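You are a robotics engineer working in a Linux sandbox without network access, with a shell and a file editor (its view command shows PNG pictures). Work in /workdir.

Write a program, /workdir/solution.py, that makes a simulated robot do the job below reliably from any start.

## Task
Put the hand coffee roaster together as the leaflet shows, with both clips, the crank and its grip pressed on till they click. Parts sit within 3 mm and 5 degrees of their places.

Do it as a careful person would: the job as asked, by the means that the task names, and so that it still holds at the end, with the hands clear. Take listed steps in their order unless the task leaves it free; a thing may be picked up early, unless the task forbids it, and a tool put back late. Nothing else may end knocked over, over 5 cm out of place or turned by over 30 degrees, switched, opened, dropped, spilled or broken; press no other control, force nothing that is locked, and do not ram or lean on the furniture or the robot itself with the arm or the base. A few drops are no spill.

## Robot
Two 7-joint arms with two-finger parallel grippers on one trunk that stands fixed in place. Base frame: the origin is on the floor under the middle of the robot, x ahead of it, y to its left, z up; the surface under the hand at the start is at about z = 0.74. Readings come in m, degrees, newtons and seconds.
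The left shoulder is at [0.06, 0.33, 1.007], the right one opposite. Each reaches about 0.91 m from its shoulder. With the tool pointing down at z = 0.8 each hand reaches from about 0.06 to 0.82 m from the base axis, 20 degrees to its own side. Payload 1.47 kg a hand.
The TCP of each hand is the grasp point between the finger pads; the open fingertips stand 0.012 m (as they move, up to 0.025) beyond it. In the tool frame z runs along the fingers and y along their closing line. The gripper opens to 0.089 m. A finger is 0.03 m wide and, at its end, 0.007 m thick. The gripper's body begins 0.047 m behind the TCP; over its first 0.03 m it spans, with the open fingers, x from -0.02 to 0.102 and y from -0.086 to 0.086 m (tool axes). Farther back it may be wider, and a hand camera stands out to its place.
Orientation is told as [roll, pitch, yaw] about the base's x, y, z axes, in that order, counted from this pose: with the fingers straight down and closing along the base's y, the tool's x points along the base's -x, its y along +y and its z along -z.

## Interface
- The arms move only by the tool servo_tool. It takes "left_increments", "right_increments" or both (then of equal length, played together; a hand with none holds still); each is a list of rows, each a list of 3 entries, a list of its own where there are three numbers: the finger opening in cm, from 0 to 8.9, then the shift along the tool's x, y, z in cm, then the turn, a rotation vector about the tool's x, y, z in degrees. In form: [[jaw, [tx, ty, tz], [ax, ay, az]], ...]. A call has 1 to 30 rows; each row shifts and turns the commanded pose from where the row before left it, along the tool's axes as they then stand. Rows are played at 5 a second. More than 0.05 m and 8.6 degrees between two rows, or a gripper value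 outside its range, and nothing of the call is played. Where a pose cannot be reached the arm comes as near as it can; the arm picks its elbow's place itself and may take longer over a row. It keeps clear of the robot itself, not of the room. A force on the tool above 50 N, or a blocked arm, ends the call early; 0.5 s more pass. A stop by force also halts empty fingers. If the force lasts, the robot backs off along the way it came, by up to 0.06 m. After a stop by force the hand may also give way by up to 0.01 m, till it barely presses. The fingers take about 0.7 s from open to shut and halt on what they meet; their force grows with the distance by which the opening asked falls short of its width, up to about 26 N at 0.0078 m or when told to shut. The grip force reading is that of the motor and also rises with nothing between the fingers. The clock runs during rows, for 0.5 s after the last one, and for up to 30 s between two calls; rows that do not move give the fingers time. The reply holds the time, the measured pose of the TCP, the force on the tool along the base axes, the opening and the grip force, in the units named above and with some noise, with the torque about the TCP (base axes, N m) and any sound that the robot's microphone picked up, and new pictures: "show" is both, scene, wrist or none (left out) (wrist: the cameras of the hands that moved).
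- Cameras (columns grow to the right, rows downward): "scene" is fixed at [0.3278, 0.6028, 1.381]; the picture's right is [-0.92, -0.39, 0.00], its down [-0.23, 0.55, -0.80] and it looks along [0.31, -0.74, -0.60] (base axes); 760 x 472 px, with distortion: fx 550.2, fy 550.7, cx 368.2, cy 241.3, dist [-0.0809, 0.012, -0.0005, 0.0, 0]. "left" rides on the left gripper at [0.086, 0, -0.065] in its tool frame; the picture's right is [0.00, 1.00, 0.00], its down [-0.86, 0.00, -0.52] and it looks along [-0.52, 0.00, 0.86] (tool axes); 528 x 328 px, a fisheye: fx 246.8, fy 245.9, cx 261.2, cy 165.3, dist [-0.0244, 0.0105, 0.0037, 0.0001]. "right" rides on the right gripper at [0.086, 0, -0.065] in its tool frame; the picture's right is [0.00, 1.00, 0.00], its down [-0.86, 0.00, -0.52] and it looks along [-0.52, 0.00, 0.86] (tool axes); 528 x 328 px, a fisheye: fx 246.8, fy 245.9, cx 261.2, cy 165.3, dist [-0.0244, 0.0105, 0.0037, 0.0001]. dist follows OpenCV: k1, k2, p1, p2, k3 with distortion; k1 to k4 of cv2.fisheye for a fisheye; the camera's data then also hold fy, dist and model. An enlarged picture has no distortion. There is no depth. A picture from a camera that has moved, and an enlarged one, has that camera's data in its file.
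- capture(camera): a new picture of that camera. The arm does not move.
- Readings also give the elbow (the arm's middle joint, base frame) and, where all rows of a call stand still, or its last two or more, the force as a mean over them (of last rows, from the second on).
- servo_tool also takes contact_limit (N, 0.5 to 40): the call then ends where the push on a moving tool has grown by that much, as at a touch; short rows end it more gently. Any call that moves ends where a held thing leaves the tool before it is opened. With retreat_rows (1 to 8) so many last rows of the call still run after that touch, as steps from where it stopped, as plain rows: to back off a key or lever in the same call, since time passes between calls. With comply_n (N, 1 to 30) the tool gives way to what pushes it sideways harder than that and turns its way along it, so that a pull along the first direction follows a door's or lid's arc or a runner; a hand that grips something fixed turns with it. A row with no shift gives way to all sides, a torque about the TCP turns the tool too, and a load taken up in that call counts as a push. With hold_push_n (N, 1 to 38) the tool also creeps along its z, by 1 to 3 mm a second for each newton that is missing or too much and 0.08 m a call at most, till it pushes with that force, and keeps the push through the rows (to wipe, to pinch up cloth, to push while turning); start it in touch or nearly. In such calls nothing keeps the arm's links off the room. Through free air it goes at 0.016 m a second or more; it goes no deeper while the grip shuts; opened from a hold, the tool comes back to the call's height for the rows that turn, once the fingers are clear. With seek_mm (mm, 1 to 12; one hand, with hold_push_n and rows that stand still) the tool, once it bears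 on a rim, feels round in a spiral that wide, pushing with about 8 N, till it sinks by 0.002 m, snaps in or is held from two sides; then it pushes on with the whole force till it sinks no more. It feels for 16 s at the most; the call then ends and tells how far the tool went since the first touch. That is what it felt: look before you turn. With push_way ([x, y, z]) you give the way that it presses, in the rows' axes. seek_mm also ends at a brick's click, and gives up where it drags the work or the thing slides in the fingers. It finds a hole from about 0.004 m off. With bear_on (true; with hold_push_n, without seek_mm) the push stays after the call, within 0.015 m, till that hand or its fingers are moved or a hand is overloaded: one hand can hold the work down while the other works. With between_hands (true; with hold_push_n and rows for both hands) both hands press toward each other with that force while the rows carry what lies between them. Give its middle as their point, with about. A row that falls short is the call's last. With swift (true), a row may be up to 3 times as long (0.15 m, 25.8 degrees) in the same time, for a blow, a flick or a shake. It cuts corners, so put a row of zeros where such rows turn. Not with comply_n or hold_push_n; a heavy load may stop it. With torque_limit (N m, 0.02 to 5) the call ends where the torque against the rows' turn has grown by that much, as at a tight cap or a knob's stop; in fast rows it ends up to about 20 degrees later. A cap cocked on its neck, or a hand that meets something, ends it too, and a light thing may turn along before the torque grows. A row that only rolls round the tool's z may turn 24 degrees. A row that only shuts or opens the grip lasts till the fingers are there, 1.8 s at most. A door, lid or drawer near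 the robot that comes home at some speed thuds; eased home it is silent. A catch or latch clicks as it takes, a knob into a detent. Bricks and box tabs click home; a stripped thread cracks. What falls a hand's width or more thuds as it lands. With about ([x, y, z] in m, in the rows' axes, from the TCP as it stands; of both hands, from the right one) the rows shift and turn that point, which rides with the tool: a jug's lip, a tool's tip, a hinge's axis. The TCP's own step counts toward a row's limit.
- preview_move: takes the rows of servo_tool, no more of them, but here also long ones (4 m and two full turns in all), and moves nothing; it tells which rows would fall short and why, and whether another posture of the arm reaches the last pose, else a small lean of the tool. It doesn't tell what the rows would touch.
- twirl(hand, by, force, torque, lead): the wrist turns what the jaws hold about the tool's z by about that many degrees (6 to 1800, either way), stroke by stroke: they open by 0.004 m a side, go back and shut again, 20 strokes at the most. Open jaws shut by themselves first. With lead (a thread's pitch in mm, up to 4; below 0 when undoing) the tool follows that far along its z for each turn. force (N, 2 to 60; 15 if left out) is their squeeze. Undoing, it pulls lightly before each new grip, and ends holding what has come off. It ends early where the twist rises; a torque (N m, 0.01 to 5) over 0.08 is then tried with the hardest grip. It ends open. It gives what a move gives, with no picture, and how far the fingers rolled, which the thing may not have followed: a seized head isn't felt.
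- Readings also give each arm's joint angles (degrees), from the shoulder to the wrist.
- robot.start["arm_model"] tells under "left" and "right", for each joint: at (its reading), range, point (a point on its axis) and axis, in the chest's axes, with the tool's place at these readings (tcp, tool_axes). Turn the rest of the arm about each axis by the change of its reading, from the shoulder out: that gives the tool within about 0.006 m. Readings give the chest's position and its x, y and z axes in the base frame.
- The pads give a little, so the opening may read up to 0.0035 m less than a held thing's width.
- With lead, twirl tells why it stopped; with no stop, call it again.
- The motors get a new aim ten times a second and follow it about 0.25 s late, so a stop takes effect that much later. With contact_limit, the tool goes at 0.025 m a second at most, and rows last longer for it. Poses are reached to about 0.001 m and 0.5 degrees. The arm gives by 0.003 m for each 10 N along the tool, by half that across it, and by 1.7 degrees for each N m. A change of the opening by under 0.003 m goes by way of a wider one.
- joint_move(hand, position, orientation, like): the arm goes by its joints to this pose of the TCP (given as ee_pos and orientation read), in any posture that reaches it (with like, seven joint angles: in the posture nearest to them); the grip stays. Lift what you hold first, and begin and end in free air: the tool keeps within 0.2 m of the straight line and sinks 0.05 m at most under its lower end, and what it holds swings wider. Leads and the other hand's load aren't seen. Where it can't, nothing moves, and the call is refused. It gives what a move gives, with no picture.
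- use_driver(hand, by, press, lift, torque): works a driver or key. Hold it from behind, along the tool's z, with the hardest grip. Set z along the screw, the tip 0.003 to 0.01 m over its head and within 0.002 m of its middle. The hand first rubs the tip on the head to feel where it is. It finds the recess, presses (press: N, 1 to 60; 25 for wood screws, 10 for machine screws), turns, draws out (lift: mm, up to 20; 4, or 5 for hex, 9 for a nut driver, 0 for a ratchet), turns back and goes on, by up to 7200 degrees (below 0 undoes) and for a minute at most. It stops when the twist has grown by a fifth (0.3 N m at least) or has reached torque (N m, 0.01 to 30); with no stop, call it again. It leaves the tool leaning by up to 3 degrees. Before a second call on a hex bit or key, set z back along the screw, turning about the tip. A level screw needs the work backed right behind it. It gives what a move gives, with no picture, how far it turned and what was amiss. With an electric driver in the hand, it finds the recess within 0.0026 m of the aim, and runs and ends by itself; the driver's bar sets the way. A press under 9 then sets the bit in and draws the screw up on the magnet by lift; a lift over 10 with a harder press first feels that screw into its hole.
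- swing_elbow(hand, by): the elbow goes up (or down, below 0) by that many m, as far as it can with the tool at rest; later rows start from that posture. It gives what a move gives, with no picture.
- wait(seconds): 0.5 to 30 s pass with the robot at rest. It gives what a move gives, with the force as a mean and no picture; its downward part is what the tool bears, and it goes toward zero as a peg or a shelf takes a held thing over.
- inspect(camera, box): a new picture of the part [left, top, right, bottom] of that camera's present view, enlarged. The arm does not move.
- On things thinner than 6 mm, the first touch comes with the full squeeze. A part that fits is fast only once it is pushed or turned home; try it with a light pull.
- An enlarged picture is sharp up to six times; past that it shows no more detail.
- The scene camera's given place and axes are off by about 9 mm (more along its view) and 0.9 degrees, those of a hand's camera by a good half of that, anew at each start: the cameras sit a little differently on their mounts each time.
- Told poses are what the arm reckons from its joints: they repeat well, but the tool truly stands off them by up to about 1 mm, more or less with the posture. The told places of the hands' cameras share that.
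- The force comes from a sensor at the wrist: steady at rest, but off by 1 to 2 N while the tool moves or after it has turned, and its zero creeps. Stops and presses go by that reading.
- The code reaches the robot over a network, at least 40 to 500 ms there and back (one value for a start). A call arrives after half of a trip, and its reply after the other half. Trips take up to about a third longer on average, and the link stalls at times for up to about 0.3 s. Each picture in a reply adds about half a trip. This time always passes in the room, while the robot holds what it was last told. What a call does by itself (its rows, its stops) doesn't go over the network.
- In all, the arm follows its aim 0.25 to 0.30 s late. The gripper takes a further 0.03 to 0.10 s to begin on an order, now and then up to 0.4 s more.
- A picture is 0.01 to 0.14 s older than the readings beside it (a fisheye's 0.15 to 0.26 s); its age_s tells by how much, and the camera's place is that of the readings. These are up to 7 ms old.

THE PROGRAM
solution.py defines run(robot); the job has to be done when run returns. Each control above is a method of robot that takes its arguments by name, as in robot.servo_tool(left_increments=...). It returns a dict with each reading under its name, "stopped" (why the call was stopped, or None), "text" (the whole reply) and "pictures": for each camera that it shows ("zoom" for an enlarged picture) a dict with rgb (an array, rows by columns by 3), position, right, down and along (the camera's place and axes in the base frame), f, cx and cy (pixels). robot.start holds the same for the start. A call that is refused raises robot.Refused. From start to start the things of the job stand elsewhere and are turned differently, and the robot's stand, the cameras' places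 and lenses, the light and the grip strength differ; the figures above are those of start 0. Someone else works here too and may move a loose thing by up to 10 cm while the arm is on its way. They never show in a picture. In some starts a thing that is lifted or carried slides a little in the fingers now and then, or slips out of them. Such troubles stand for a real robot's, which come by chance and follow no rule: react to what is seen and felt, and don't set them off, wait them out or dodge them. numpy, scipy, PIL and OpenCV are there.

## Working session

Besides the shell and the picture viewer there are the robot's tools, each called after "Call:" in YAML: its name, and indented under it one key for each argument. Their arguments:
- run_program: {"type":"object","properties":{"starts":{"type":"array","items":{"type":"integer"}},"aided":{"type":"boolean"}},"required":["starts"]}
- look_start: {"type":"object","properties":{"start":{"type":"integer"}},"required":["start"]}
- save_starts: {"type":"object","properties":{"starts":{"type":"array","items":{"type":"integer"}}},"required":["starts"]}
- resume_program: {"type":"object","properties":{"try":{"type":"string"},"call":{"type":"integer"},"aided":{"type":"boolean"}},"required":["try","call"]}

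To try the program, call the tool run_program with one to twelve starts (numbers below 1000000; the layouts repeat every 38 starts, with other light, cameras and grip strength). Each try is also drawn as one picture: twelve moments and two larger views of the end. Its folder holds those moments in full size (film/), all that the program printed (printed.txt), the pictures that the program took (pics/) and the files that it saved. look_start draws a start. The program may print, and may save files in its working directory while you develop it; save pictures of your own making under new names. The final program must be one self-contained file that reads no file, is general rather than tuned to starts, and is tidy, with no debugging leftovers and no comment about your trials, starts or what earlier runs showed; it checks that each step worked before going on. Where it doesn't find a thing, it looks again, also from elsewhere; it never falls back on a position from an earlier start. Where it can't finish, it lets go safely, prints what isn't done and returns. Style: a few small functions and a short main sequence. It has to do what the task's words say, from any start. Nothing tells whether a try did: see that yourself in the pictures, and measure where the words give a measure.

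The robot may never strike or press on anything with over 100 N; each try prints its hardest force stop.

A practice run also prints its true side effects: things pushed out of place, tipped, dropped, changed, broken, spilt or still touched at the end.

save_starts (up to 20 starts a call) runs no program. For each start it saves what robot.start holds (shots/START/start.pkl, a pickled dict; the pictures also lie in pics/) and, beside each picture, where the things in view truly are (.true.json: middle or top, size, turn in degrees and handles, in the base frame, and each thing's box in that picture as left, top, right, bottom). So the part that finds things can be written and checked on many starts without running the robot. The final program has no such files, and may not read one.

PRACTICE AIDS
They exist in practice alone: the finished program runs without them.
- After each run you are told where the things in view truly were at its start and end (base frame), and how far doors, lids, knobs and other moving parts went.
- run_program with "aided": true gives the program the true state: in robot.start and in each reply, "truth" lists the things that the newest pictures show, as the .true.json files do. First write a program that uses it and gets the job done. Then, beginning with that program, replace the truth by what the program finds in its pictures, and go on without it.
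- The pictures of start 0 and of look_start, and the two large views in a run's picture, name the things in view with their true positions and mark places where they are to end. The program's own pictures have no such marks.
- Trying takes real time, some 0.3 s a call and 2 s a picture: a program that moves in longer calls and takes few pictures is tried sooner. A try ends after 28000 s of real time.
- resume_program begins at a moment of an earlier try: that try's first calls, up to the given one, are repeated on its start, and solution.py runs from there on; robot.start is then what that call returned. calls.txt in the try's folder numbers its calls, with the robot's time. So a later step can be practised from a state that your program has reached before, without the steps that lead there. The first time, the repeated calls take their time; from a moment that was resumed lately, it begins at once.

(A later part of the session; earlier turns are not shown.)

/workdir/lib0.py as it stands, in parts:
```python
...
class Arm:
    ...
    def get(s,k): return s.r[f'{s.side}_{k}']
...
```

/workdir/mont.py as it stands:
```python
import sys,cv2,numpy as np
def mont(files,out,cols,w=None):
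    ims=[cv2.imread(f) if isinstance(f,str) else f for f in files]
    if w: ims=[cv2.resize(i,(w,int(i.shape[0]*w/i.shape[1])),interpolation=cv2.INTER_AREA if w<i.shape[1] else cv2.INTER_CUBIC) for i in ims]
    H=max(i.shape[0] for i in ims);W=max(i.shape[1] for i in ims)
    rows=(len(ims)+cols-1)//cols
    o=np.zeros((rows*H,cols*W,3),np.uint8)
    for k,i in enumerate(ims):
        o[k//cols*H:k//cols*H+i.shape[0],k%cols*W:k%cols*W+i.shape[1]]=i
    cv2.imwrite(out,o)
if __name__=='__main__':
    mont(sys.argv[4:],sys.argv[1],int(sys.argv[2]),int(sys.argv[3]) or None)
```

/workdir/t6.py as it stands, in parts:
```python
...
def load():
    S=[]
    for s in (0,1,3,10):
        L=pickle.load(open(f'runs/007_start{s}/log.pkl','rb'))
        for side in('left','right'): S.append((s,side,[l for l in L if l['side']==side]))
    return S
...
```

```bash
cd /workdir && cat dev2.py lib0.py t6.py t7.py
```

```text
import pickle,glob,time
for f in sorted(glob.glob('/workdir/src/[a-c]_*.py')): exec(compile(open(f).read(),f,'exec'))
from mont import mont
np.set_printoptions(precision=2,suppress=True,linewidth=170)
def draw(view,items,others=(),s=1,crop=None,gamma=.7):
    im=cv2.resize((255*(view.rgb[...,::-1]/255.)**gamma).astype(np.uint8),None,fx=s,fy=s,interpolation=cv2.INTER_CUBIC)
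    for shape,pose in items:
        p,t=visible_outline(view,shape,pose,[o for o in list(items)+list(others) if o[1] is not pose or o[0] is not shape])
        for u in (view.pixels(apply(pose,p))+.5)*s-.5: cv2.circle(im,tuple(int(round(a*16)) for a in u),12,(0,0,255),-1,cv2.LINE_AA,4)
    return im
def grid(r,step,yaws=(0,)):
    a=np.arange(-r,r+.01,step);return np.array([shift(x,y)@turn(z=w) for x in a for y in a for w in yaws])
def fit_general(shots,locate,freedom,reaches=(6,4,3,2,2,1.5,1.5,1.2),x=None):
    """shots: (view,points,tangents,extra); locate(x,k,points,extra)->world pts"""
    freedom=np.array(freedom,float);x=np.zeros(len(freedom)) if x is None else x.copy();steps=np.diag(freedom)*1e-3
    for reach in reaches:
        M,pull,ms=np.eye(len(x)),-x/np.maximum(freedom,1e-9),[]
        for k,(view,p,t,e) in enumerate(shots):
            W=locate(x,k,p,e);Tn=(locate(x,k,p+.01*t,e)-W)*100
            px,n=view.trace(W,Tn);miss,m=nearest_edges(view,px,n,reach)
            S=np.array([((view.pixels(locate(x+s,k,p,e))-px)*n).sum(1) for s in steps])*1e3
            w=S*m/(3*reach)**2;M=M+w@S.T;pull=pull+w@miss;ms.append(m)
        x+=np.linalg.solve(M,pull)*freedom
    return x,np.array([m.mean() for m in ms]),np.sqrt(np.diag(inv(M)))*freedom
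def bis(shape,p):
    from scipy.spatial import cKDTree
    k=cKDTree(shape.points).query(p)[1];b=shape.normals[k].sum(1);return b/norm(b,axis=1,keepdims=True)*shape.sharp[k,None]
import numpy as np, cv2, pickle
from scipy.spatial.transform import Rotation as Rot
DOWN=np.diag([-1.,1,-1])
def pose(p=(0,0,0),R=np.eye(3)):
    T=np.eye(4);T[:3,:3]=R;T[:3,3]=p;return T
def rot(ax,deg): return pose(R=Rot.from_euler(ax,deg,degrees=True).as_matrix())
inv=np.linalg.inv
def down(p,yaw=0,pitch=0,roll=0):
    return pose(p)@rot('z',yaw)@rot('y',pitch)@rot('x',roll)@pose(R=DOWN)
def cam_pose(pic): return pose(pic['position'],np.array([pic['right'],pic['down'],pic['along']]).T)
def project(pic,P):
    C=cam_pose(pic);q=(np.atleast_2d(P)-C[:3,3])@C[:3,:3]
    if pic.get('model')=='fisheye':
        r=np.hypot(q[:,0],q[:,1]);th=np.arctan2(r,q[:,2]);k=pic['dist']
        s=th*(1+k[0]*th**2+k[1]*th**4+k[2]*th**6+k[3]*th**8)/np.maximum(r,1e-9)
    elif pic.get('model')=='radial':
        r2=(q[:,0]**2+q[:,1]**2)/q[:,2]**2;k=pic['dist'];s=(1+k[0]*r2+k[1]*r2**2)/q[:,2]
    else: s=1/q[:,2]
    return np.c_[pic['f']*q[:,0]*s+pic['cx'],pic.get('fy',pic['f'])*q[:,1]*s+pic['cy']]
class Arm:
    def __init__(s,robot,side):
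        s.robot=robot;s.side=side;s.r=robot.start;s.jaw=8.9;s.pic=robot.start['pictures'].get(side)
        s.n=0
    def get(s,k): return s.r[f'{s.side}_{k}']
    @property
    def T(s): return pose(s.get('ee_pos'),Rot.from_euler('xyz',s.get('orientation'),degrees=True).as_matrix()@DOWN)
    def rows(s,goal,step=.03,turn=8.):
        T=s.T;d=goal[:3,3]-T[:3,3];w=Rot.from_matrix(T[:3,:3].T@goal[:3,:3]).as_rotvec(degrees=True)
        n=max(1,int(np.ceil(max(np.linalg.norm(d)/step,np.linalg.norm(w)/turn))))
        return [[s.jaw,(100*Rot.from_rotvec(w*i/n,degrees=True).inv().apply(T[:3,:3].T@d/n)).tolist(),(w/n).tolist()] for i in range(n)]
    def play(s,rows,**k):
        for i in range(0,len(rows),30):
            s.r=s.robot.servo_tool(**{s.side+'_increments':rows[i:i+30]},**k)
            if s.r['stopped']: print('STOP',s.r['stopped']);break
        return s.r
    def move(s,goal,step=.03,turn=8.,**k):
        s.play(s.rows(goal,step,turn),**k)
        e=inv(goal)@s.T
        return np.round(e[:3,3]*1000,1),np.round(Rot.from_matrix(e[:3,:3]).as_rotvec(degrees=True),2)
    def grip(s,cm):
        s.jaw=cm;return s.play([[cm,[0,0,0],[0,0,0]]])
    def capture(s):
        s.pic=s.robot.capture(camera=s.side)['pictures'][s.side];return s.pic
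    def zoom(s,P,rad):
        pic=dict(s.pic);C=s.T@MOUNT
        pic.update(position=C[:3,3],right=C[:3,0],down=C[:3,1],along=C[:3,2])
        u,v=project(pic,P)[0];h=max(27,pic['f']*rad/np.linalg.norm(C[:3,3]-P));w=h*528/328
        box=[int(max(0,u-w)),int(max(0,v-h)),int(min(528,u+w)),int(min(328,v+h))]
        r=s.robot.inspect(camera=s.side,box=box);return r['pictures']['zoom']
MOUNT=pose([.086,0,-.065],np.array([[0,1,0],[-.8563,0,-.5165],[-.5165,0,.8563]]).T)
def view(P,dist,yaw=0,pitch=0):
    """tool pose whose camera axis passes through P; pitch 0 = tool down"""
    T=down([0,0,0],yaw,pitch);C=T@MOUNT
    T[:3,3]=np.array(P)-C[:3,2]*dist-C[:3,3];return T
class Kin:
    def __init__(s,start,side):
        m=start['arm_model'][side];s.side=side
        C=pose(start['chest position'],np.array(start['chest axes']).T)
        s.at=np.array(m['at']);s.lim=np.array(m['range'])
        s.p=np.array(m['point'])@C[:3,:3].T+C[:3,3];s.a=np.array(m['axis'])@C[:3,:3].T
        s.a/=np.linalg.norm(s.a,axis=1)[:,None]
        s.M=C@pose(m['tcp'],Rot.from_matrix(np.array(m['tool_axes']).T).as_matrix())
    def fk(s,q):
        Rs=Rot.from_rotvec(s.a*(q-s.at)[:,None],degrees=True).as_matrix()
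        R=np.eye(3);t=np.zeros(3);P=[];A=[]
        for i in range(7):
            P.append(R@s.p[i]+t);A.append(R@s.a[i])
            t=t+R@(s.p[i]-Rs[i]@s.p[i]);R=R@Rs[i]
        return pose(t,R)@s.M,np.array(P),np.array(A)
    def ik(s,T,q0,rest=None,n=60):
        q=np.array(q0,float);rest=q.copy() if rest is None else rest
        for k in range(n):
            F,P,A=s.fk(q)
            e=np.r_[T[:3,3]-F[:3,3],.2*Rot.from_matrix(T[:3,:3]@F[:3,:3].T).as_rotvec()]
            J=np.r_[np.cross(A,F[:3,3]-P).T,.2*A.T]
            Ji=J.T@inv(J@J.T+(1e-5+.02*e@e)*np.eye(6))
            d=np.degrees(Ji@e)
            if k<n-15: d+=(np.eye(7)-Ji@J)@((rest-q)*[.2,.2,.2,0,.2,0,0])
            q=np.clip(q+d*min(1,20/np.abs(d).max()),s.lim[:,0]+2,s.lim[:,1]-2)
        return q,np.linalg.norm(e)
def posture(K,T):
    sg=1 if K.side=='right' else -1
    W=T[:3,3]-.25*T[:3,2];az=np.degrees(np.arctan2(W[1]-K.p[0,1],W[0]-K.p[0,0]))*sg
    best=None
    for q7 in (-120,0,120):
        q0=np.array([az,10,0,100,0,80,q7]);q,e=K.ik(T,q0)
        c=e*1e4+abs(q[2])/10+abs(q[4])/30
        if best is None or c<best[0]: best=(c,q,e)
    return best[1:]
def jump(A,T):
    K=Kin(A.robot.start,A.side);q,e=posture(K,T)
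    if e>.001: print('unreachable',e);return False
    try:
        A.r=A.robot.joint_move(hand=A.side,position=T[:3,3].tolist(),orientation=Rot.from_matrix(T[:3,:3]@DOWN).as_euler('xyz',degrees=True).tolist(),like=q.tolist())
    except A.robot.Refused as x:
        print('refused',x);return False
    if A.r['stopped']: print('STOP',A.r['stopped'])
    print(round(A.r['time_s'],1),np.round(q),np.round(np.array(A.get('joint angles'))-q),np.round((inv(T)@A.T)[:3,3]*1000,1))
    return True
from dev2 import *
from scipy.optimize import least_squares
MOUNT=frame((86,0,-65),Rotation.from_matrix(np.array([[0,1,0],[-.8563,0,-.5165],[-.5165,0,.8563]]).T).as_matrix())
def rounded(hw,z0,z1,r,ys):
    a=np.radians(np.linspace(0,90,6))
    return Solid([(sx*(hw-r+r*np.cos(t)),y,zc+sz*r*np.sin(t)) for sx in(1,-1) for sz,zc in((1,z1-r),(-1,z0+r)) for t in a for y in ys])
def finger(g): return Shape(rounded(g['pw'],g['p0'],g['p1'],3,(0,g['pt'])),rounded(g['fw'],g['f0'],0,4,(g['pt'],g['ft'])))
tip=lambda gap:np.sqrt(55**2-(gap/2-8.9)**2)-30.04
def fposes(gap): return [turn(z=a)@shift(0,gap/2,tip(gap)) for a in(0,180)]
def load():
    S=[]
    for s in (0,1,3,10):
        L=pickle.load(open(f'runs/007_start{s}/log.pkl','rb'))
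        for side in('left','right'): S.append((s,side,[l for l in L if l['side']==side]))
    return S
def fview(l,c=np.zeros(6)):
    v=View(l['pic']);v.camera=MOUNT@nudge(c);v.eye=v.camera[:3,3];return v
if __name__=='__main__':
    g=dict(pw=14,p0=-37,p1=-1,pt=2,fw=15,f0=-38,ft=7);S=load();C=[]
    F=finger(g)
    for s,side,L in S:
        ls=[l for l in L if l['name']=='fingers']
        # coarse: shift of camera
        trials=np.array([shift(x,y,z) for x in np.arange(-12,12.1,.6) for y in np.arange(-12,12.1,.6) for z in np.arange(-9,9.1,1.5)])
        tot=0
        for l in ls:
            v=fview(l)
            for P in fposes(l['gap']*1000): tot=tot+search(v,F,P,inv(P)@MOUNT@inv(trials)@inv(MOUNT)@P,blur=3.)
        c=offset(trials[tot.argmax()]);C.append(c);print(s,side,c,tot.max()/4)
    for it in range(3):
        F=finger(g);shots=[];own=[]
        for j,(s,side,L) in enumerate(S):
            for l in L:
                if l['name']=='fingers':
                    v=fview(l,C[j])
                    for P in fposes(l['gap']*1000):
                        p,t=visible_outline(v,F,P);shots.append((v,p,t,P));own.append(j)
        names=['pw','p0','p1','pt','fw','f0','ft']
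        def locate(x,k,p,P):
            d=dict(zip(names,x));q=p.copy()
            pad=(p[:,1]<g['pt']-.01)|((p[:,1]<g['pt']+.01)&(np.abs(p[:,0])<g['pw']+.01)&(p[:,2]<g['p1']+.01)&(p[:,2]>g['p0']-.01))
            q[:,0]+=np.sign(p[:,0])*np.where(pad,d['pw'],d['fw'])
            q[:,1]+=np.interp(p[:,1],[0,g['pt'],g['ft']],[0,d['pt'],d['ft']])
            q[:,2]+=np.where(p[:,2]<-18,np.where(pad,d['p0'],d['f0']),np.where(pad,d['p1'],0))
            v=shots[k][0];j=own[k]
            return apply(v.camera@inv(v.camera@nudge(x[7+6*j:13+6*j]))@P,q)
        x,q,sd=fit_general(shots,locate,[.5,.5,.5,.5,0,.5,.5]+[3,3,3,.5,.5,.5]*8,(6,4,3,2,1.5,1.5) if it==0 else (2,1.5,1.5))
        for i,n in enumerate(names): g[n]+=x[i]
        C=[offset(nudge(C[j])@nudge(x[7+6*j:13+6*j])) for j in range(8)]
        print({a:round(float(b),2) for a,b in g.items()},q.mean(),sd[7:13])
    for c,(s,side,L) in zip(C,S): print(s,side,c)
    pickle.dump((g,C),open('fing.pkl','wb'));F=finger(g)
    mont([draw(fview(l,C[j]),[(F,P) for P in fposes(l['gap']*1000)],gamma=.5) for j in (0,3) for l in S[j][2] if l['name']=='fingers'],'v/a.png',4,480)
from t6 import *
import json
S=load();g,C=pickle.load(open('fing.pkl','rb'));g.update(dz=0,dx=0,dy=0)
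truth={0:(610,-96,91),1:(529,-45,0),3:(498,5,-177),10:(561,-66,-96)}
BP=[]
for j,(s,side,L) in enumerate(S):
    P0=shift(truth[s][0],truth[s][1],740)@turn(z=truth[s][2]);row=[]
    for l in L:
        if l['name']=='base':
            v=View(l['pic'],nudge(C[j]));gg=grid(6,.5,(-1,0,1));sc=search(v,BASE,P0,gg,blur=1.5);P=P0@gg[sc.argmax()]
            x,q=fit_edges([(v,*visible_outline(v,BASE,P))],lambda x,v:P@nudge(x),[3,3,3,.3,.3,1],(3,2,1.5,1.2,1.2));row.append(P@nudge(x))
            print(s,side,offset(inv(P0)@row[-1]),round(q,2))
    BP.append(shift(*np.mean([r[:3,3] for r in row],0))@turn(z=truth[s][2]+np.mean([offset(inv(P0)@r)[5] for r in row])))
    BP[-1][2,3]=740
names=['pw','p0','p1','pt','fw','f0','ft','dx','dz','dy']
for it in range(4):
    F=finger(g);shots=[];own=[]
    for j,(s,side,L) in enumerate(S):
        n=0
        for l in L:
            if l['name']=='fingers':
                v=fview(l,C[j])
                for P in fposes(l['gap']*1000):
                    P=shift(g['dx'],0,g['dz'])@P@shift(y=g['dy'])
                    p,t=visible_outline(v,F,P);shots.append((v,p[::2],t[::2],P));own.append((j,-1))
            if l['name']=='base':
                v=View(l['pic'],nudge(C[j]));p,t=visible_outline(v,BASE,BP[j]);shots.append((v,p[::2],t[::2],BP[j]));own.append((j,n));n+=1
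    def locate(x,k,p,P):
        v=shots[k][0];j,n=own[k];y=x[10+13*j:23+13*j];M=v.camera@inv(v.camera@nudge(y[:6]))
        if n>=0: return apply(M@P@shift(*y[6:9])@turn(z=y[9]+y[10+n]),p)
        d=dict(zip(names,x));q=p.copy()
        pad=(p[:,1]<g['pt']-.01)|((p[:,1]<g['pt']+.01)&(np.abs(p[:,0])<g['pw']+.01)&(p[:,2]<g['p1']+.01)&(p[:,2]>g['p0']-.01))
        q[:,0]+=np.sign(p[:,0])*np.where(pad,d['pw'],d['fw'])
        q[:,1]+=np.interp(p[:,1],[0,g['pt'],g['ft']],[0,d['pt'],d['ft']])+d['dy']
        q[:,2]+=np.where(p[:,2]<-18,np.where(pad,d['p0'],d['f0']),np.where(pad,d['p1'],0))
        return apply(M@shift(d['dx'],0,d['dz'])@P,q)
    x,q,sd=fit_general(shots,locate,[.5]*7+[0,2,.3]+[3,3,3,.5,.5,.5,2,2,.5,1,.15,.15,.15]*8,(4,3,2,1.5) if it<2 else (2,1.5,1.2))
    for i,n in enumerate(names): g[n]+=x[i]
    Y=x[10:].reshape(8,13)
    C=[offset(nudge(C[j])@nudge(Y[j,:6])) for j in range(8)];BP=[BP[j]@shift(*Y[j,6:9])@turn(z=Y[j,9]) for j in range(8)]
    print({a:round(float(b),2) for a,b in g.items()},q.mean(),sd[10:16])
for j,(s,side,L) in enumerate(S): print(s,side,C[j],offset(inv(shift(truth[s][0],truth[s][1],740))@BP[j]@turn(z=-truth[s][2]))[[0,1,2,5]],Y[j,10:],np.array([a for a,o in zip(q,own) if o[0]==j]))
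pickle.dump((g,C),open('fing2.pkl','wb'))
```

View /workdir/start0/pics/000_scene.png

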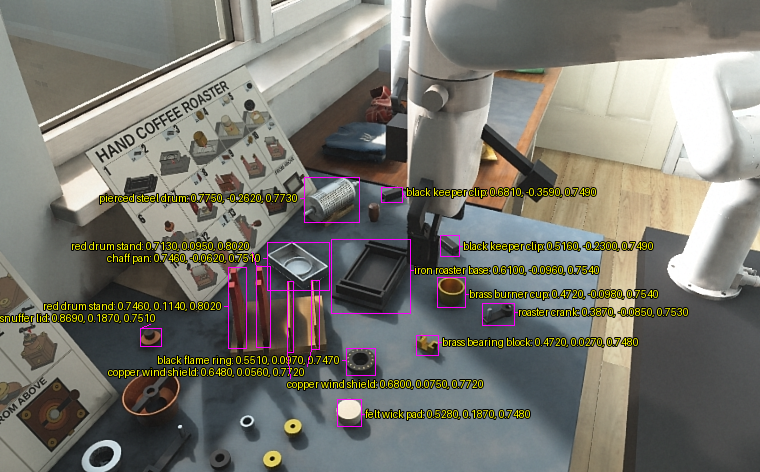

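```bash
cd /workdir && export OMP_NUM_THREADS=1 OPENBLAS_NUM_THREADS=1 && cat prog.py && python3 -c "
import pickle,numpy as np
from mont import mont
g,C=pickle.load(open('fing2.pkl','rb'));print(g);print(np.round(C,2))
L=pickle.load(open('runs/007_start0/log.pkl','rb'))
print([(l['name'],l['side'],np.round(l['T'][:3,3],2).tolist(),round(l['pic']['f'])) for l in L])
mont([l['pic']['rgb'][...,::-1].copy() for l in L if l['name']=='tile'],'v/a.png',4,480)
"; cat shots/0/pics/*scene*.true.json | python3 -c "
import json,sys
d=json.load(sys.stdin)
print(type(d), d.keys() if isinstance(d,dict) else '')
for t in (d if isinstance(d,list) else d.get('things',[])): print(t)
"
```

```text
def run(robot):
    R=Arm(robot,'right');L=Arm(robot,'left');log=[]
    def box(A,name,b):
        z=robot.inspect(camera=A.side,box=b)['pictures']['zoom'];log.append(dict(name=name,side=A.side,pic=z,T=A.T,gap=A.get('finger_gap'),q=A.get('joint angles')))
    def shot(A,name,P,rad):
        z=A.zoom(np.array(P),rad);log.append(dict(name=name,side=A.side,pic=z,T=A.T,gap=A.get('finger_gap'),q=A.get('joint angles')))
    b=[t for t in robot.start['truth'] if 'base' in t['name']][0];B=b['centre']
    def tiles(A,sg):
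        for x,y,v in [(.58,.09,140),(.38,.09,110),(.38,.29,110),(.58,.29,140)]:
            jump(A,down([x,sg*y,1.05],-sg*8));box(A,'tile',[156,v-105,366,v+105])
    def calib(A,sg):
        jump(A,down([B[0],B[1],.92],-sg*10))
        for k in range(3):
            shot(A,'base',B,.065)
            if k<2: A.play([[8.9,[0,0,0],[0,0,sg*24]]]*5)
    def fingers(A,sg):
        jump(A,down([.33,sg*.3,1.0],-sg*180,0))
    jump(R,down([.35,-.4,1.05],-20))
    tiles(L,1) if 0 else None
    for A,sg in((L,-1),(R,1)):
        for x,y,v in [(.58,.29,140),(.58,.09,140),(.38,.29,110),(.38,.09,110)]:
            jump(A,down([x,-sg*y,1.05],-sg*10));box(A,'tile',[156,v-105,366,v+105])
        calib(A,sg)
        for g in (8.9,4.):
            if g<8: A.grip(g)
            box(A,'fingers',[141,150,381,310] if g>8 else [191,170,331,290])
        A.jaw=8.9
        if A is L: jump(A,down([.3,.42,1.05],160))
    pickle.dump(log,open('log.pkl','wb'))
    if abs(b['yaw'])<10:
        R.grip(8.9)
        jump(R,down([B[0],B[1],.9],b['yaw']));r=robot.inspect(camera='scene',box=[230,100,480,330])
        # the camera's error is unknown here, so the told place of the base is used
        R.move(down([B[0],B[1],.80],b['yaw']));R.move(down([B[0],B[1],.769],b['yaw']),contact_limit=5);print(R.r['text'])
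        R.grip(0);print(R.get('finger_gap'),R.get('ft_force'))
        R.move(down([B[0],B[1],.83],b['yaw']));print(robot.wait(seconds=.5)['text'])
        R.move(down([B[0]-.06,B[1],.83],b['yaw']-80));R.move(down([B[0]-.06,B[1],.7695],b['yaw']-80),contact_limit=5);R.grip(8.9)
        R.move(down([B[0]-.06,B[1],.9],b['yaw']-80));r=robot.inspect(camera='scene',box=[200,100,450,330])
{'pw': np.float64(14.64814270428766), 'p0': np.float64(-39.36333955509399), 'p1': np.float64(-2.0397490396475484), 'pt': np.float64(2.082891904805133), 'fw': np.float64(15.204032010312321), 'f0': np.float64(-39.421853199398974), 'ft': np.float64(7.226959340865353), 'dz': np.float64(1.4549411182661909), 'dx': np.float64(0.0), 'dy': np.float64(0.0291213344681357)}
[[ 2.23 -3.6   3.53  0.12  0.06 -0.31]
 [ 0.34  2.64 -0.73 -0.33  0.28 -0.05]
 [ 5.36  1.55 -3.26  0.03  0.57  0.27]
 [-2.48  3.18 -0.35  0.04 -0.43 -0.24]
 [-9.43 -0.29  1.08  0.16  0.52 -0.23]
 [ 1.18 -0.4   0.22  0.48 -0.06 -0.4 ]
 [-1.65  3.28 -1.07  0.18  0.21 -0.5 ]
 [-0.28 -0.95  6.5   0.12 -0.02 -0.62]]
[('tile', 'left', [0.58, 0.29, 1.05], 515), ('tile', 'left', [0.58, 0.09, 1.05], 515), ('tile', 'left', [0.38, 0.29, 1.05], 482), ('tile', 'left', [0.38, 0.09, 1.05], 482), ('base', 'left', [0.61, -0.1, 0.92], 533), ('base', 'left', [0.61, -0.1, 0.92], 533), ('base', 'left', [0.61, -0.1, 0.92], 534), ('fingers', 'left', [0.61, -0.1, 0.92], 426), ('fingers', 'left', [0.61, -0.1, 0.92], 817), ('tile', 'right', [0.58, -0.29, 1.05], 515), ('tile', 'right', [0.58, -0.09, 1.05], 515), ('tile', 'right', [0.38, -0.29, 1.05], 482), ('tile', 'right', [0.38, -0.09, 1.05], 482), ('base', 'right', [0.61, -0.1, 0.92], 536), ('base', 'right', [0.61, -0.1, 0.92], 533), ('base', 'right', [0.61, -0.1, 0.92], 529), ('fingers', 'right', [0.61, -0.1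, 0.92], 426), ('fingers', 'right', [0.61, -0.1, 0.92], 817)]
<class 'dict'> dict_keys(['time_s', 'things'])
{'name': 'iron roaster base', 'centre': [0.61, -0.096, 0.754], 'size': [0.16, 0.094, 0.028], 'yaw': 91.0, 'tilt': 0, 'foot_top_z': [0.74, 0.768], 'box': [331, 239, 410, 313]}
{'name': 'chaff pan', 'centre': [0.746, -0.062, 0.751], 'size': [0.103, 0.058, 0.022], 'yaw': -22.0, 'tilt': 0, 'foot_top_z': [0.74, 0.762], 'box': [267, 242, 329, 290]}
{'name': 'brass burner cup', 'centre': [0.472, -0.098, 0.754], 'size': [0.044, 0.044, 0.028], 'yaw': -12.0, 'tilt': 0, 'foot_top_z': [0.74, 0.768], 'box': [437, 277, 465, 307]}
{'name': 'felt wick pad', 'centre': [0.528, 0.187, 0.748], 'size': [0.033, 0.033, 0.017], 'yaw': 85.0, 'tilt': 0, 'foot_top_z': [0.74, 0.757], 'box': [337, 399, 361, 426]}
{'name': 'black flame ring', 'centre': [0.551, 0.097, 0.747], 'size': [0.044, 0.044, 0.014], 'yaw': 18.0, 'tilt': 0, 'foot_top_z': [0.74, 0.754], 'box': [346, 348, 375, 375]}
{'name': 'snuffer lid', 'centre': [0.869, 0.187, 0.751], 'size': [0.03, 0.03, 0.022], 'yaw': 18.0, 'tilt': 0, 'foot_top_z': [0.74, 0.762], 'box': [140, 328, 161, 346]}
{'name': 'copper wind shield', 'centre': [0.648, 0.056, 0.772], 'size': [0.104, 0.003, 0.052], 'yaw': -59.0, 'tilt': 0, 'foot_top_z': [0.746, 0.798], 'box': [311, 280, 319, 349]}
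{'name': 'red drum stand', 'centre': [0.713, 0.095, 0.802], 'size': [0.072, 0.008, 0.112], 'yaw': -59.0, 'tilt': 0, 'foot_top_z': [0.746, 0.858], 'box': [256, 266, 270, 347]}
{'name': 'brass bearing block', 'centre': [0.569, -0.345, 0.748], 'size': [0.03, 0.015, 0.016], 'yaw': -121.0, 'tilt': 0, 'foot_top_z': [0.74, 0.756]}
{'name': 'copper wind shield', 'centre': [0.68, 0.075, 0.772], 'size': [0.104, 0.003, 0.052], 'yaw': -59.0, 'tilt': 0, 'foot_top_z': [0.746, 0.798], 'box': [287, 281, 293, 352]}
{'name': 'red drum stand', 'centre': [0.746, 0.114, 0.802], 'size': [0.072, 0.008, 0.112], 'yaw': -59.0, 'tilt': 0, 'foot_top_z': [0.746, 0.858], 'box': [228, 267, 246, 348]}
{'name': 'brass bearing block', 'centre': [0.472, 0.027, 0.748], 'size': [0.03, 0.015, 0.016], 'yaw': 167.0, 'tilt': 0, 'foot_top_z': [0.74, 0.756], 'box': [416, 335, 438, 355]}
{'name': 'pierced steel drum', 'centre': [0.775, -0.262, 0.773], 'size': [0.056, 0.056, 0.165], 'yaw': 164.0, 'tilt': 90, 'foot_top_z': [0.742, 0.804], 'box': [304, 177, 359, 222]}
{'name': 'black keeper clip', 'centre': [0.516, -0.23, 0.749], 'size': [0.044, 0.016, 0.018], 'yaw': -34.0, 'tilt': 0, 'foot_top_z': [0.74, 0.758], 'box': [440, 235, 459, 256]}
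{'name': 'black keeper clip', 'centre': [0.681, -0.359, 0.749], 'size': [0.044, 0.016, 0.018], 'yaw': 55.0, 'tilt': 0, 'foot_top_z': [0.74, 0.758], 'box': [381, 187, 402, 202]}
{'name': 'roaster crank', 'centre': [0.387, -0.085, 0.753], 'size': [0.056, 0.02, 0.026], 'yaw': 52.0, 'tilt': 0, 'foot_top_z': [0.74, 0.766], 'box': [482, 303, 514, 325]}
```

View /workdir/v/a.png

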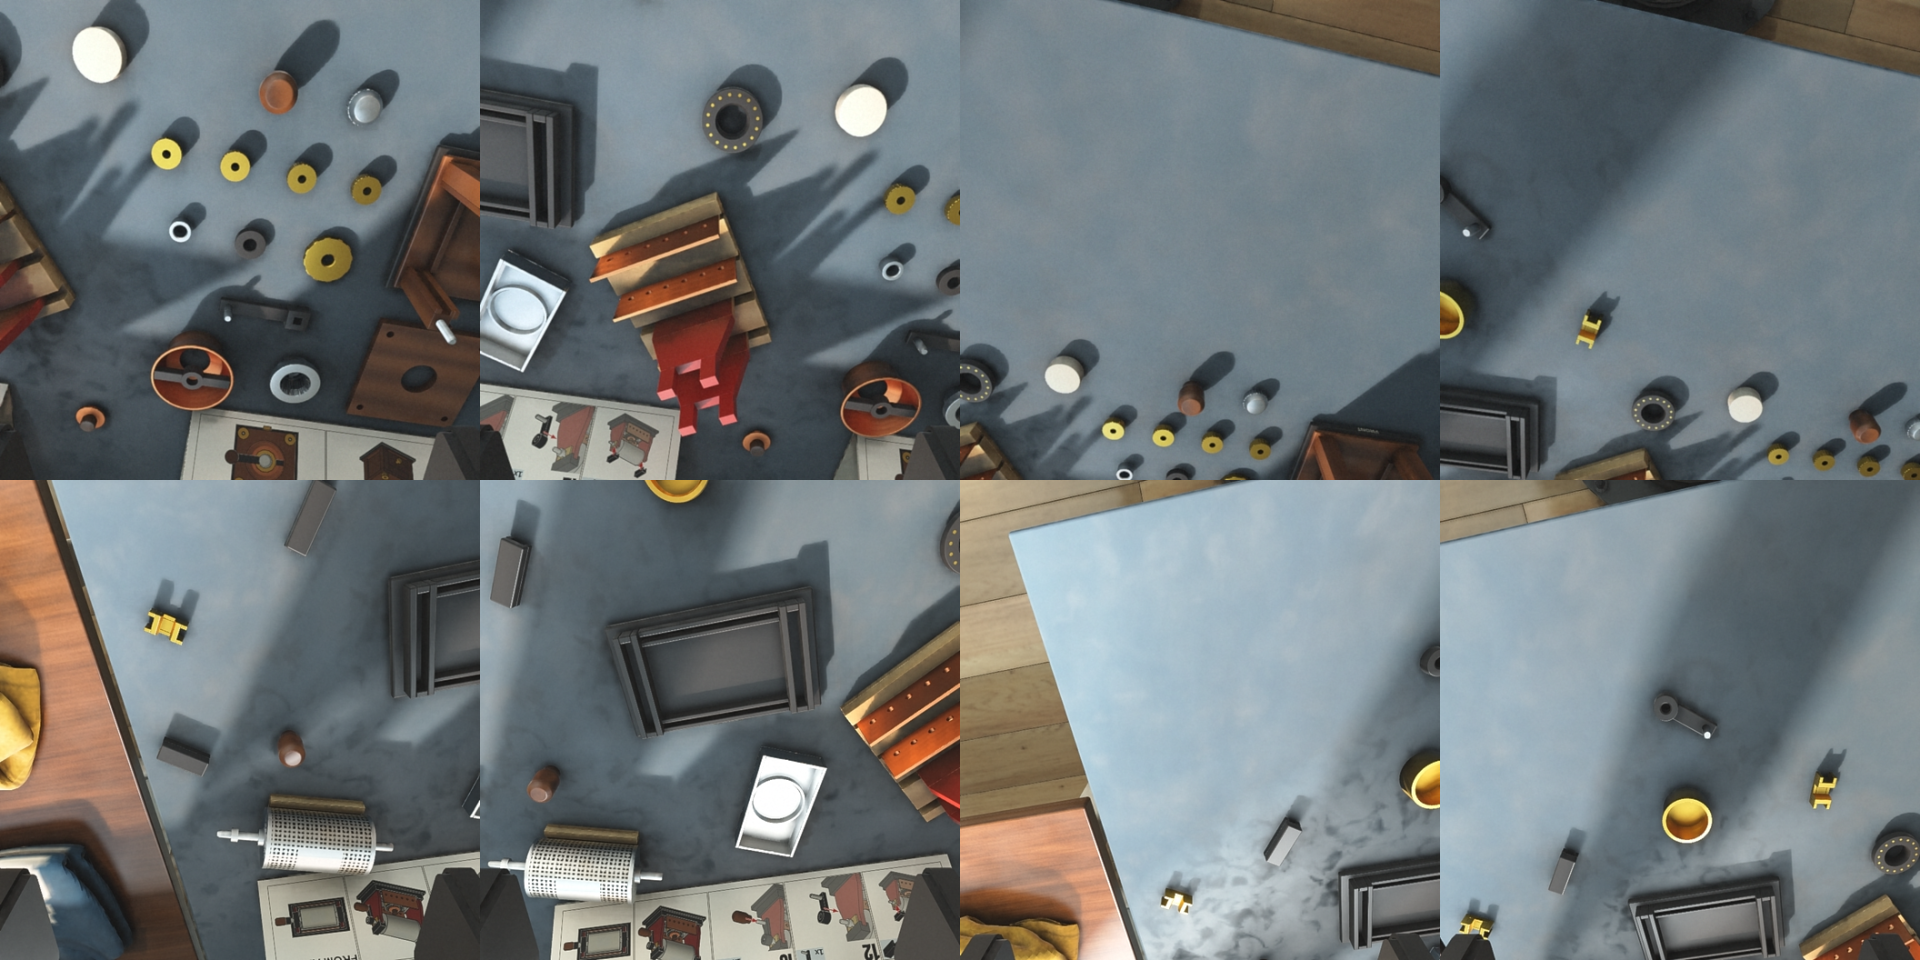

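```bash
cd /workdir && export OMP_NUM_THREADS=1 OPENBLAS_NUM_THREADS=1 && cat > t8.py <<'E'
from dev2 import *
L=pickle.load(open('runs/006_start1/log.pkl','rb'))
print(pickle.load(open('cal1.pkl','rb')))
for i in list(range(18,26))+list(range(42,47)): print(i,L[i]['name'],L[i]['side'],np.round(L[i]['T'][:3,3],3),round(L[i]['pic']['f']))
mont([L[i]['pic']['rgb'][...,::-1].copy() for i in (18,19,20,21,22,42,43,44)],'v/a.png',4,480)
import json
for t in json.load(open(glob.glob('shots/1/pics/*scene*.true.json')[0]))['things']:
    if any(k in t['name'] for k in('drum','shield')): print(t)
E
python3 t8.py
```

```text
{'r spin': array([-3.  ,  4.22,  0.03,  0.41, -0.47,  0.08,  0.24,  1.48, -0.28]), 'right': array([-2.76,  5.01, -0.56,  0.5 , -0.33, -0.83,  0.5 ,  1.47,  0.61]), 'r5': array([ 1.55,  3.92, -0.54,  0.15, -1.5 ,  1.26,  0.16,  0.8 , -1.81]), 'l spin': array([ 7.36,  3.45, -1.31,  0.4 ,  0.06,  0.63,  0.78,  0.11, -0.39]), 'left': array([ 4.64,  0.45, -1.71, -0.19,  0.9 , -0.47,  0.94, -0.09,  0.82])}
18 drum right [ 0.73 -0.22  0.91] 601
19 drum right [ 0.67 -0.2   0.88] 601
20 drum right [ 0.74 -0.26  0.91] 601
21 drumend right [ 0.75 -0.29  0.85] 1376
22 drumend right [ 0.71 -0.28  0.84] 1361
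23 drumend right [ 0.74 -0.3   0.85] 1376
24 drumend2 right [ 0.75 -0.16  0.88] 1474
25 drumend2 right [ 0.71 -0.15  0.86] 1474
42 rack left [0.61 0.2  0.92] 573
43 rack left [0.73 0.23 0.96] 577
44 rack left [0.74 0.3  0.92] 577
45 standtop left [0.69 0.18 0.91] 1145
46 shield left [0.6  0.2  0.86] 782
{'name': 'copper wind shield', 'centre': [0.67, 0.186, 0.772], 'size': [0.104, 0.003, 0.052], 'yaw': -98.0, 'tilt': 0, 'foot_top_z': [0.746, 0.798], 'box': [383, 160, 393, 209]}
{'name': 'red drum stand', 'centre': [0.745, 0.176, 0.802], 'size': [0.072, 0.008, 0.112], 'yaw': -98.0, 'tilt': 0, 'foot_top_z': [0.746, 0.858], 'box': [417, 140, 430, 201]}
{'name': 'copper wind shield', 'centre': [0.707, 0.181, 0.772], 'size': [0.104, 0.003, 0.052], 'yaw': -98.0, 'tilt': 0, 'foot_top_z': [0.746, 0.798], 'box': [400, 159, 411, 207]}
{'name': 'red drum stand', 'centre': [0.783, 0.17, 0.802], 'size': [0.072, 0.008, 0.112], 'yaw': -98.0, 'tilt': 0, 'foot_top_z': [0.746, 0.858], 'box': [435, 138, 448, 199]}
{'name': 'pierced steel drum', 'centre': [0.764, -0.23, 0.773], 'size': [0.056, 0.056, 0.165], 'yaw': 165.0, 'tilt': 90, 'foot_top_z': [0.742, 0.804], 'box': [499, 281, 549, 365]}
```

View /workdir/v/a.png

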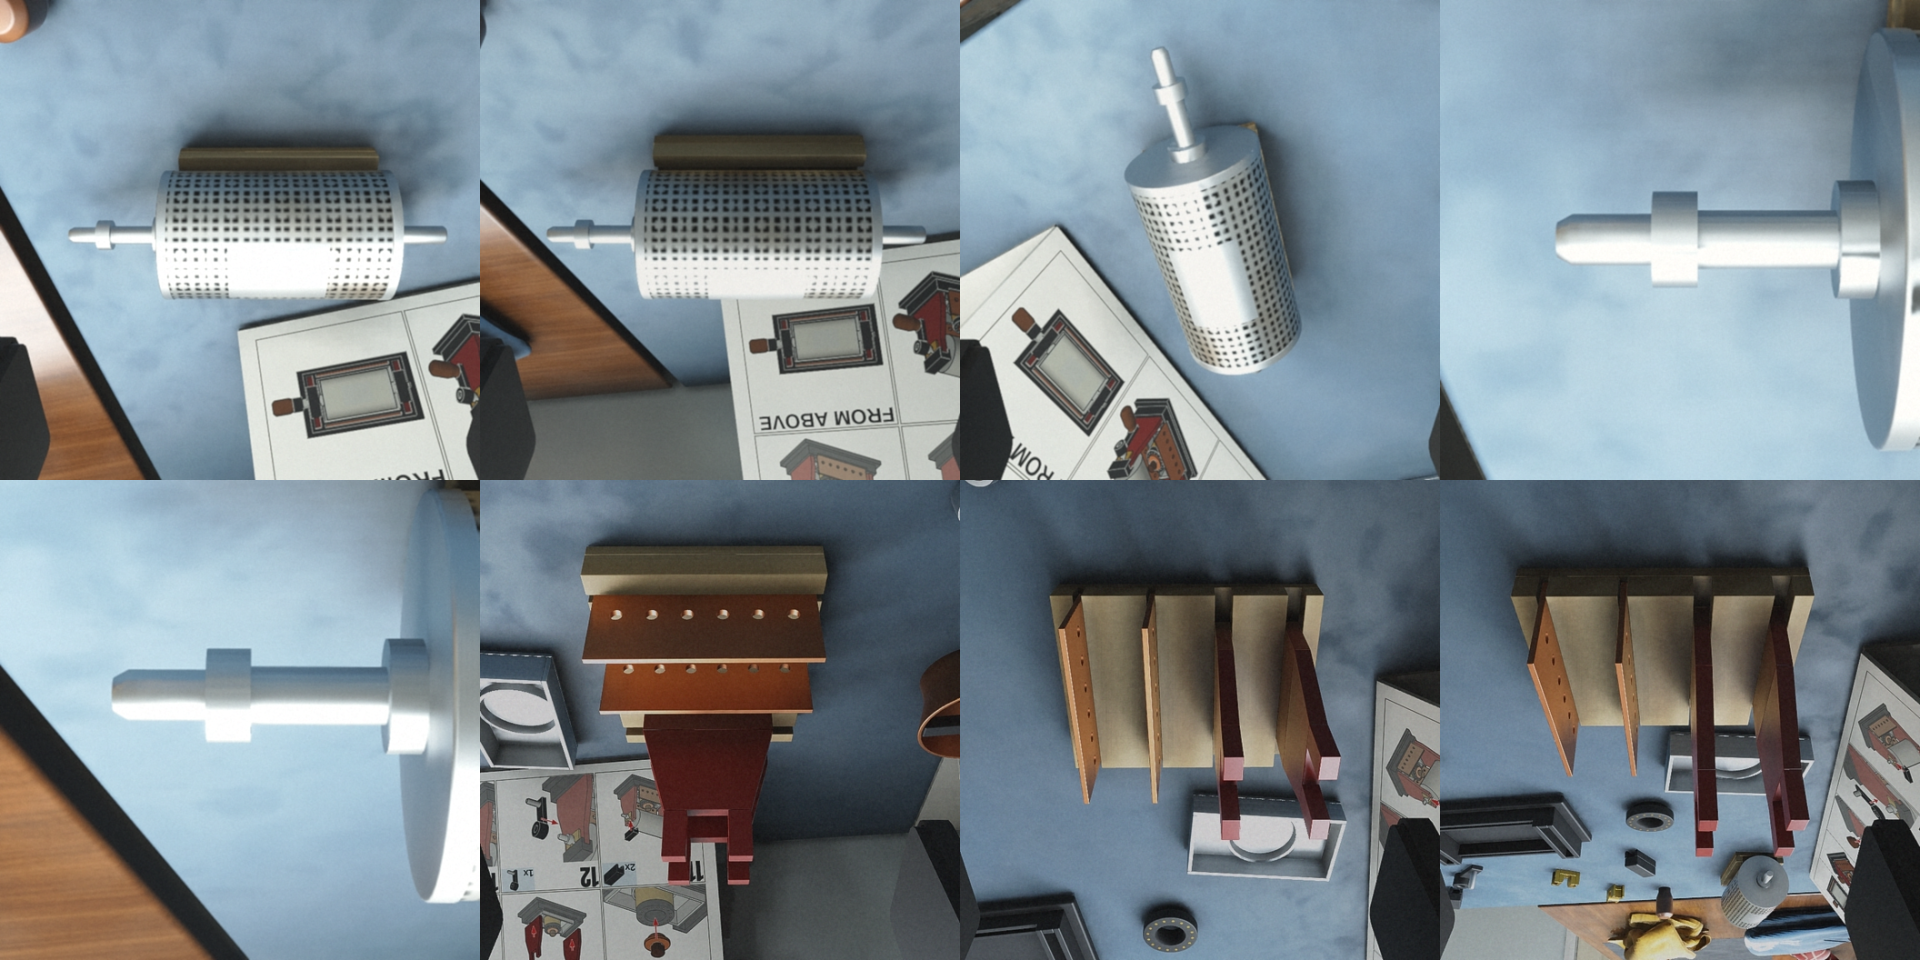

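```bash
cd /workdir && ls runs runs/00[1-5]*/pics | head -80; ls v | head -50
```

```text
runs:
002_start1
003_start1
004_start1
005_start1
006_start1
007_start0
007_start1
007_start10
007_start3

runs/002_start1/pics:
000_left.json
000_left.png
000_right.json
000_right.png
000_scene.json
000_scene.png

runs/003_start1/pics:
000_left.json
000_left.png
000_right.json
000_right.png
000_scene.json
000_scene.png
001_zoom.json
001_zoom.png
002_zoom.json
002_zoom.png
003_zoom.json
003_zoom.png
004_zoom.json
004_zoom.png
005_zoom.json
005_zoom.png
006_zoom.json
006_zoom.png
007_zoom.json
007_zoom.png

runs/004_start1/pics:
000_left.json
000_left.png
000_right.json
000_right.png
000_scene.json
000_scene.png
001_zoom.json
001_zoom.png
002_zoom.json
002_zoom.png
003_zoom.json
003_zoom.png
004_zoom.json
004_zoom.png
005_zoom.json
005_zoom.png
006_zoom.json
006_zoom.png
007_zoom.json
007_zoom.png
008_zoom.json
008_zoom.png
009_zoom.json
009_zoom.png
010_zoom.json
010_zoom.png
011_zoom.json
011_zoom.png
012_zoom.json
012_zoom.png
013_zoom.json
013_zoom.png
014_zoom.json
014_zoom.png

runs/005_start1/pics:
000_left.json
000_left.png
a.png
b.png
```

```bash
cd /workdir && ls runs/005_start1/pics | wc -l; python3 mont.py v/a.png 6 320 runs/004_start1/pics/*zoom.png $(ls runs/005_start1/pics/*zoom.png | head -10)
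```

```text
32
```

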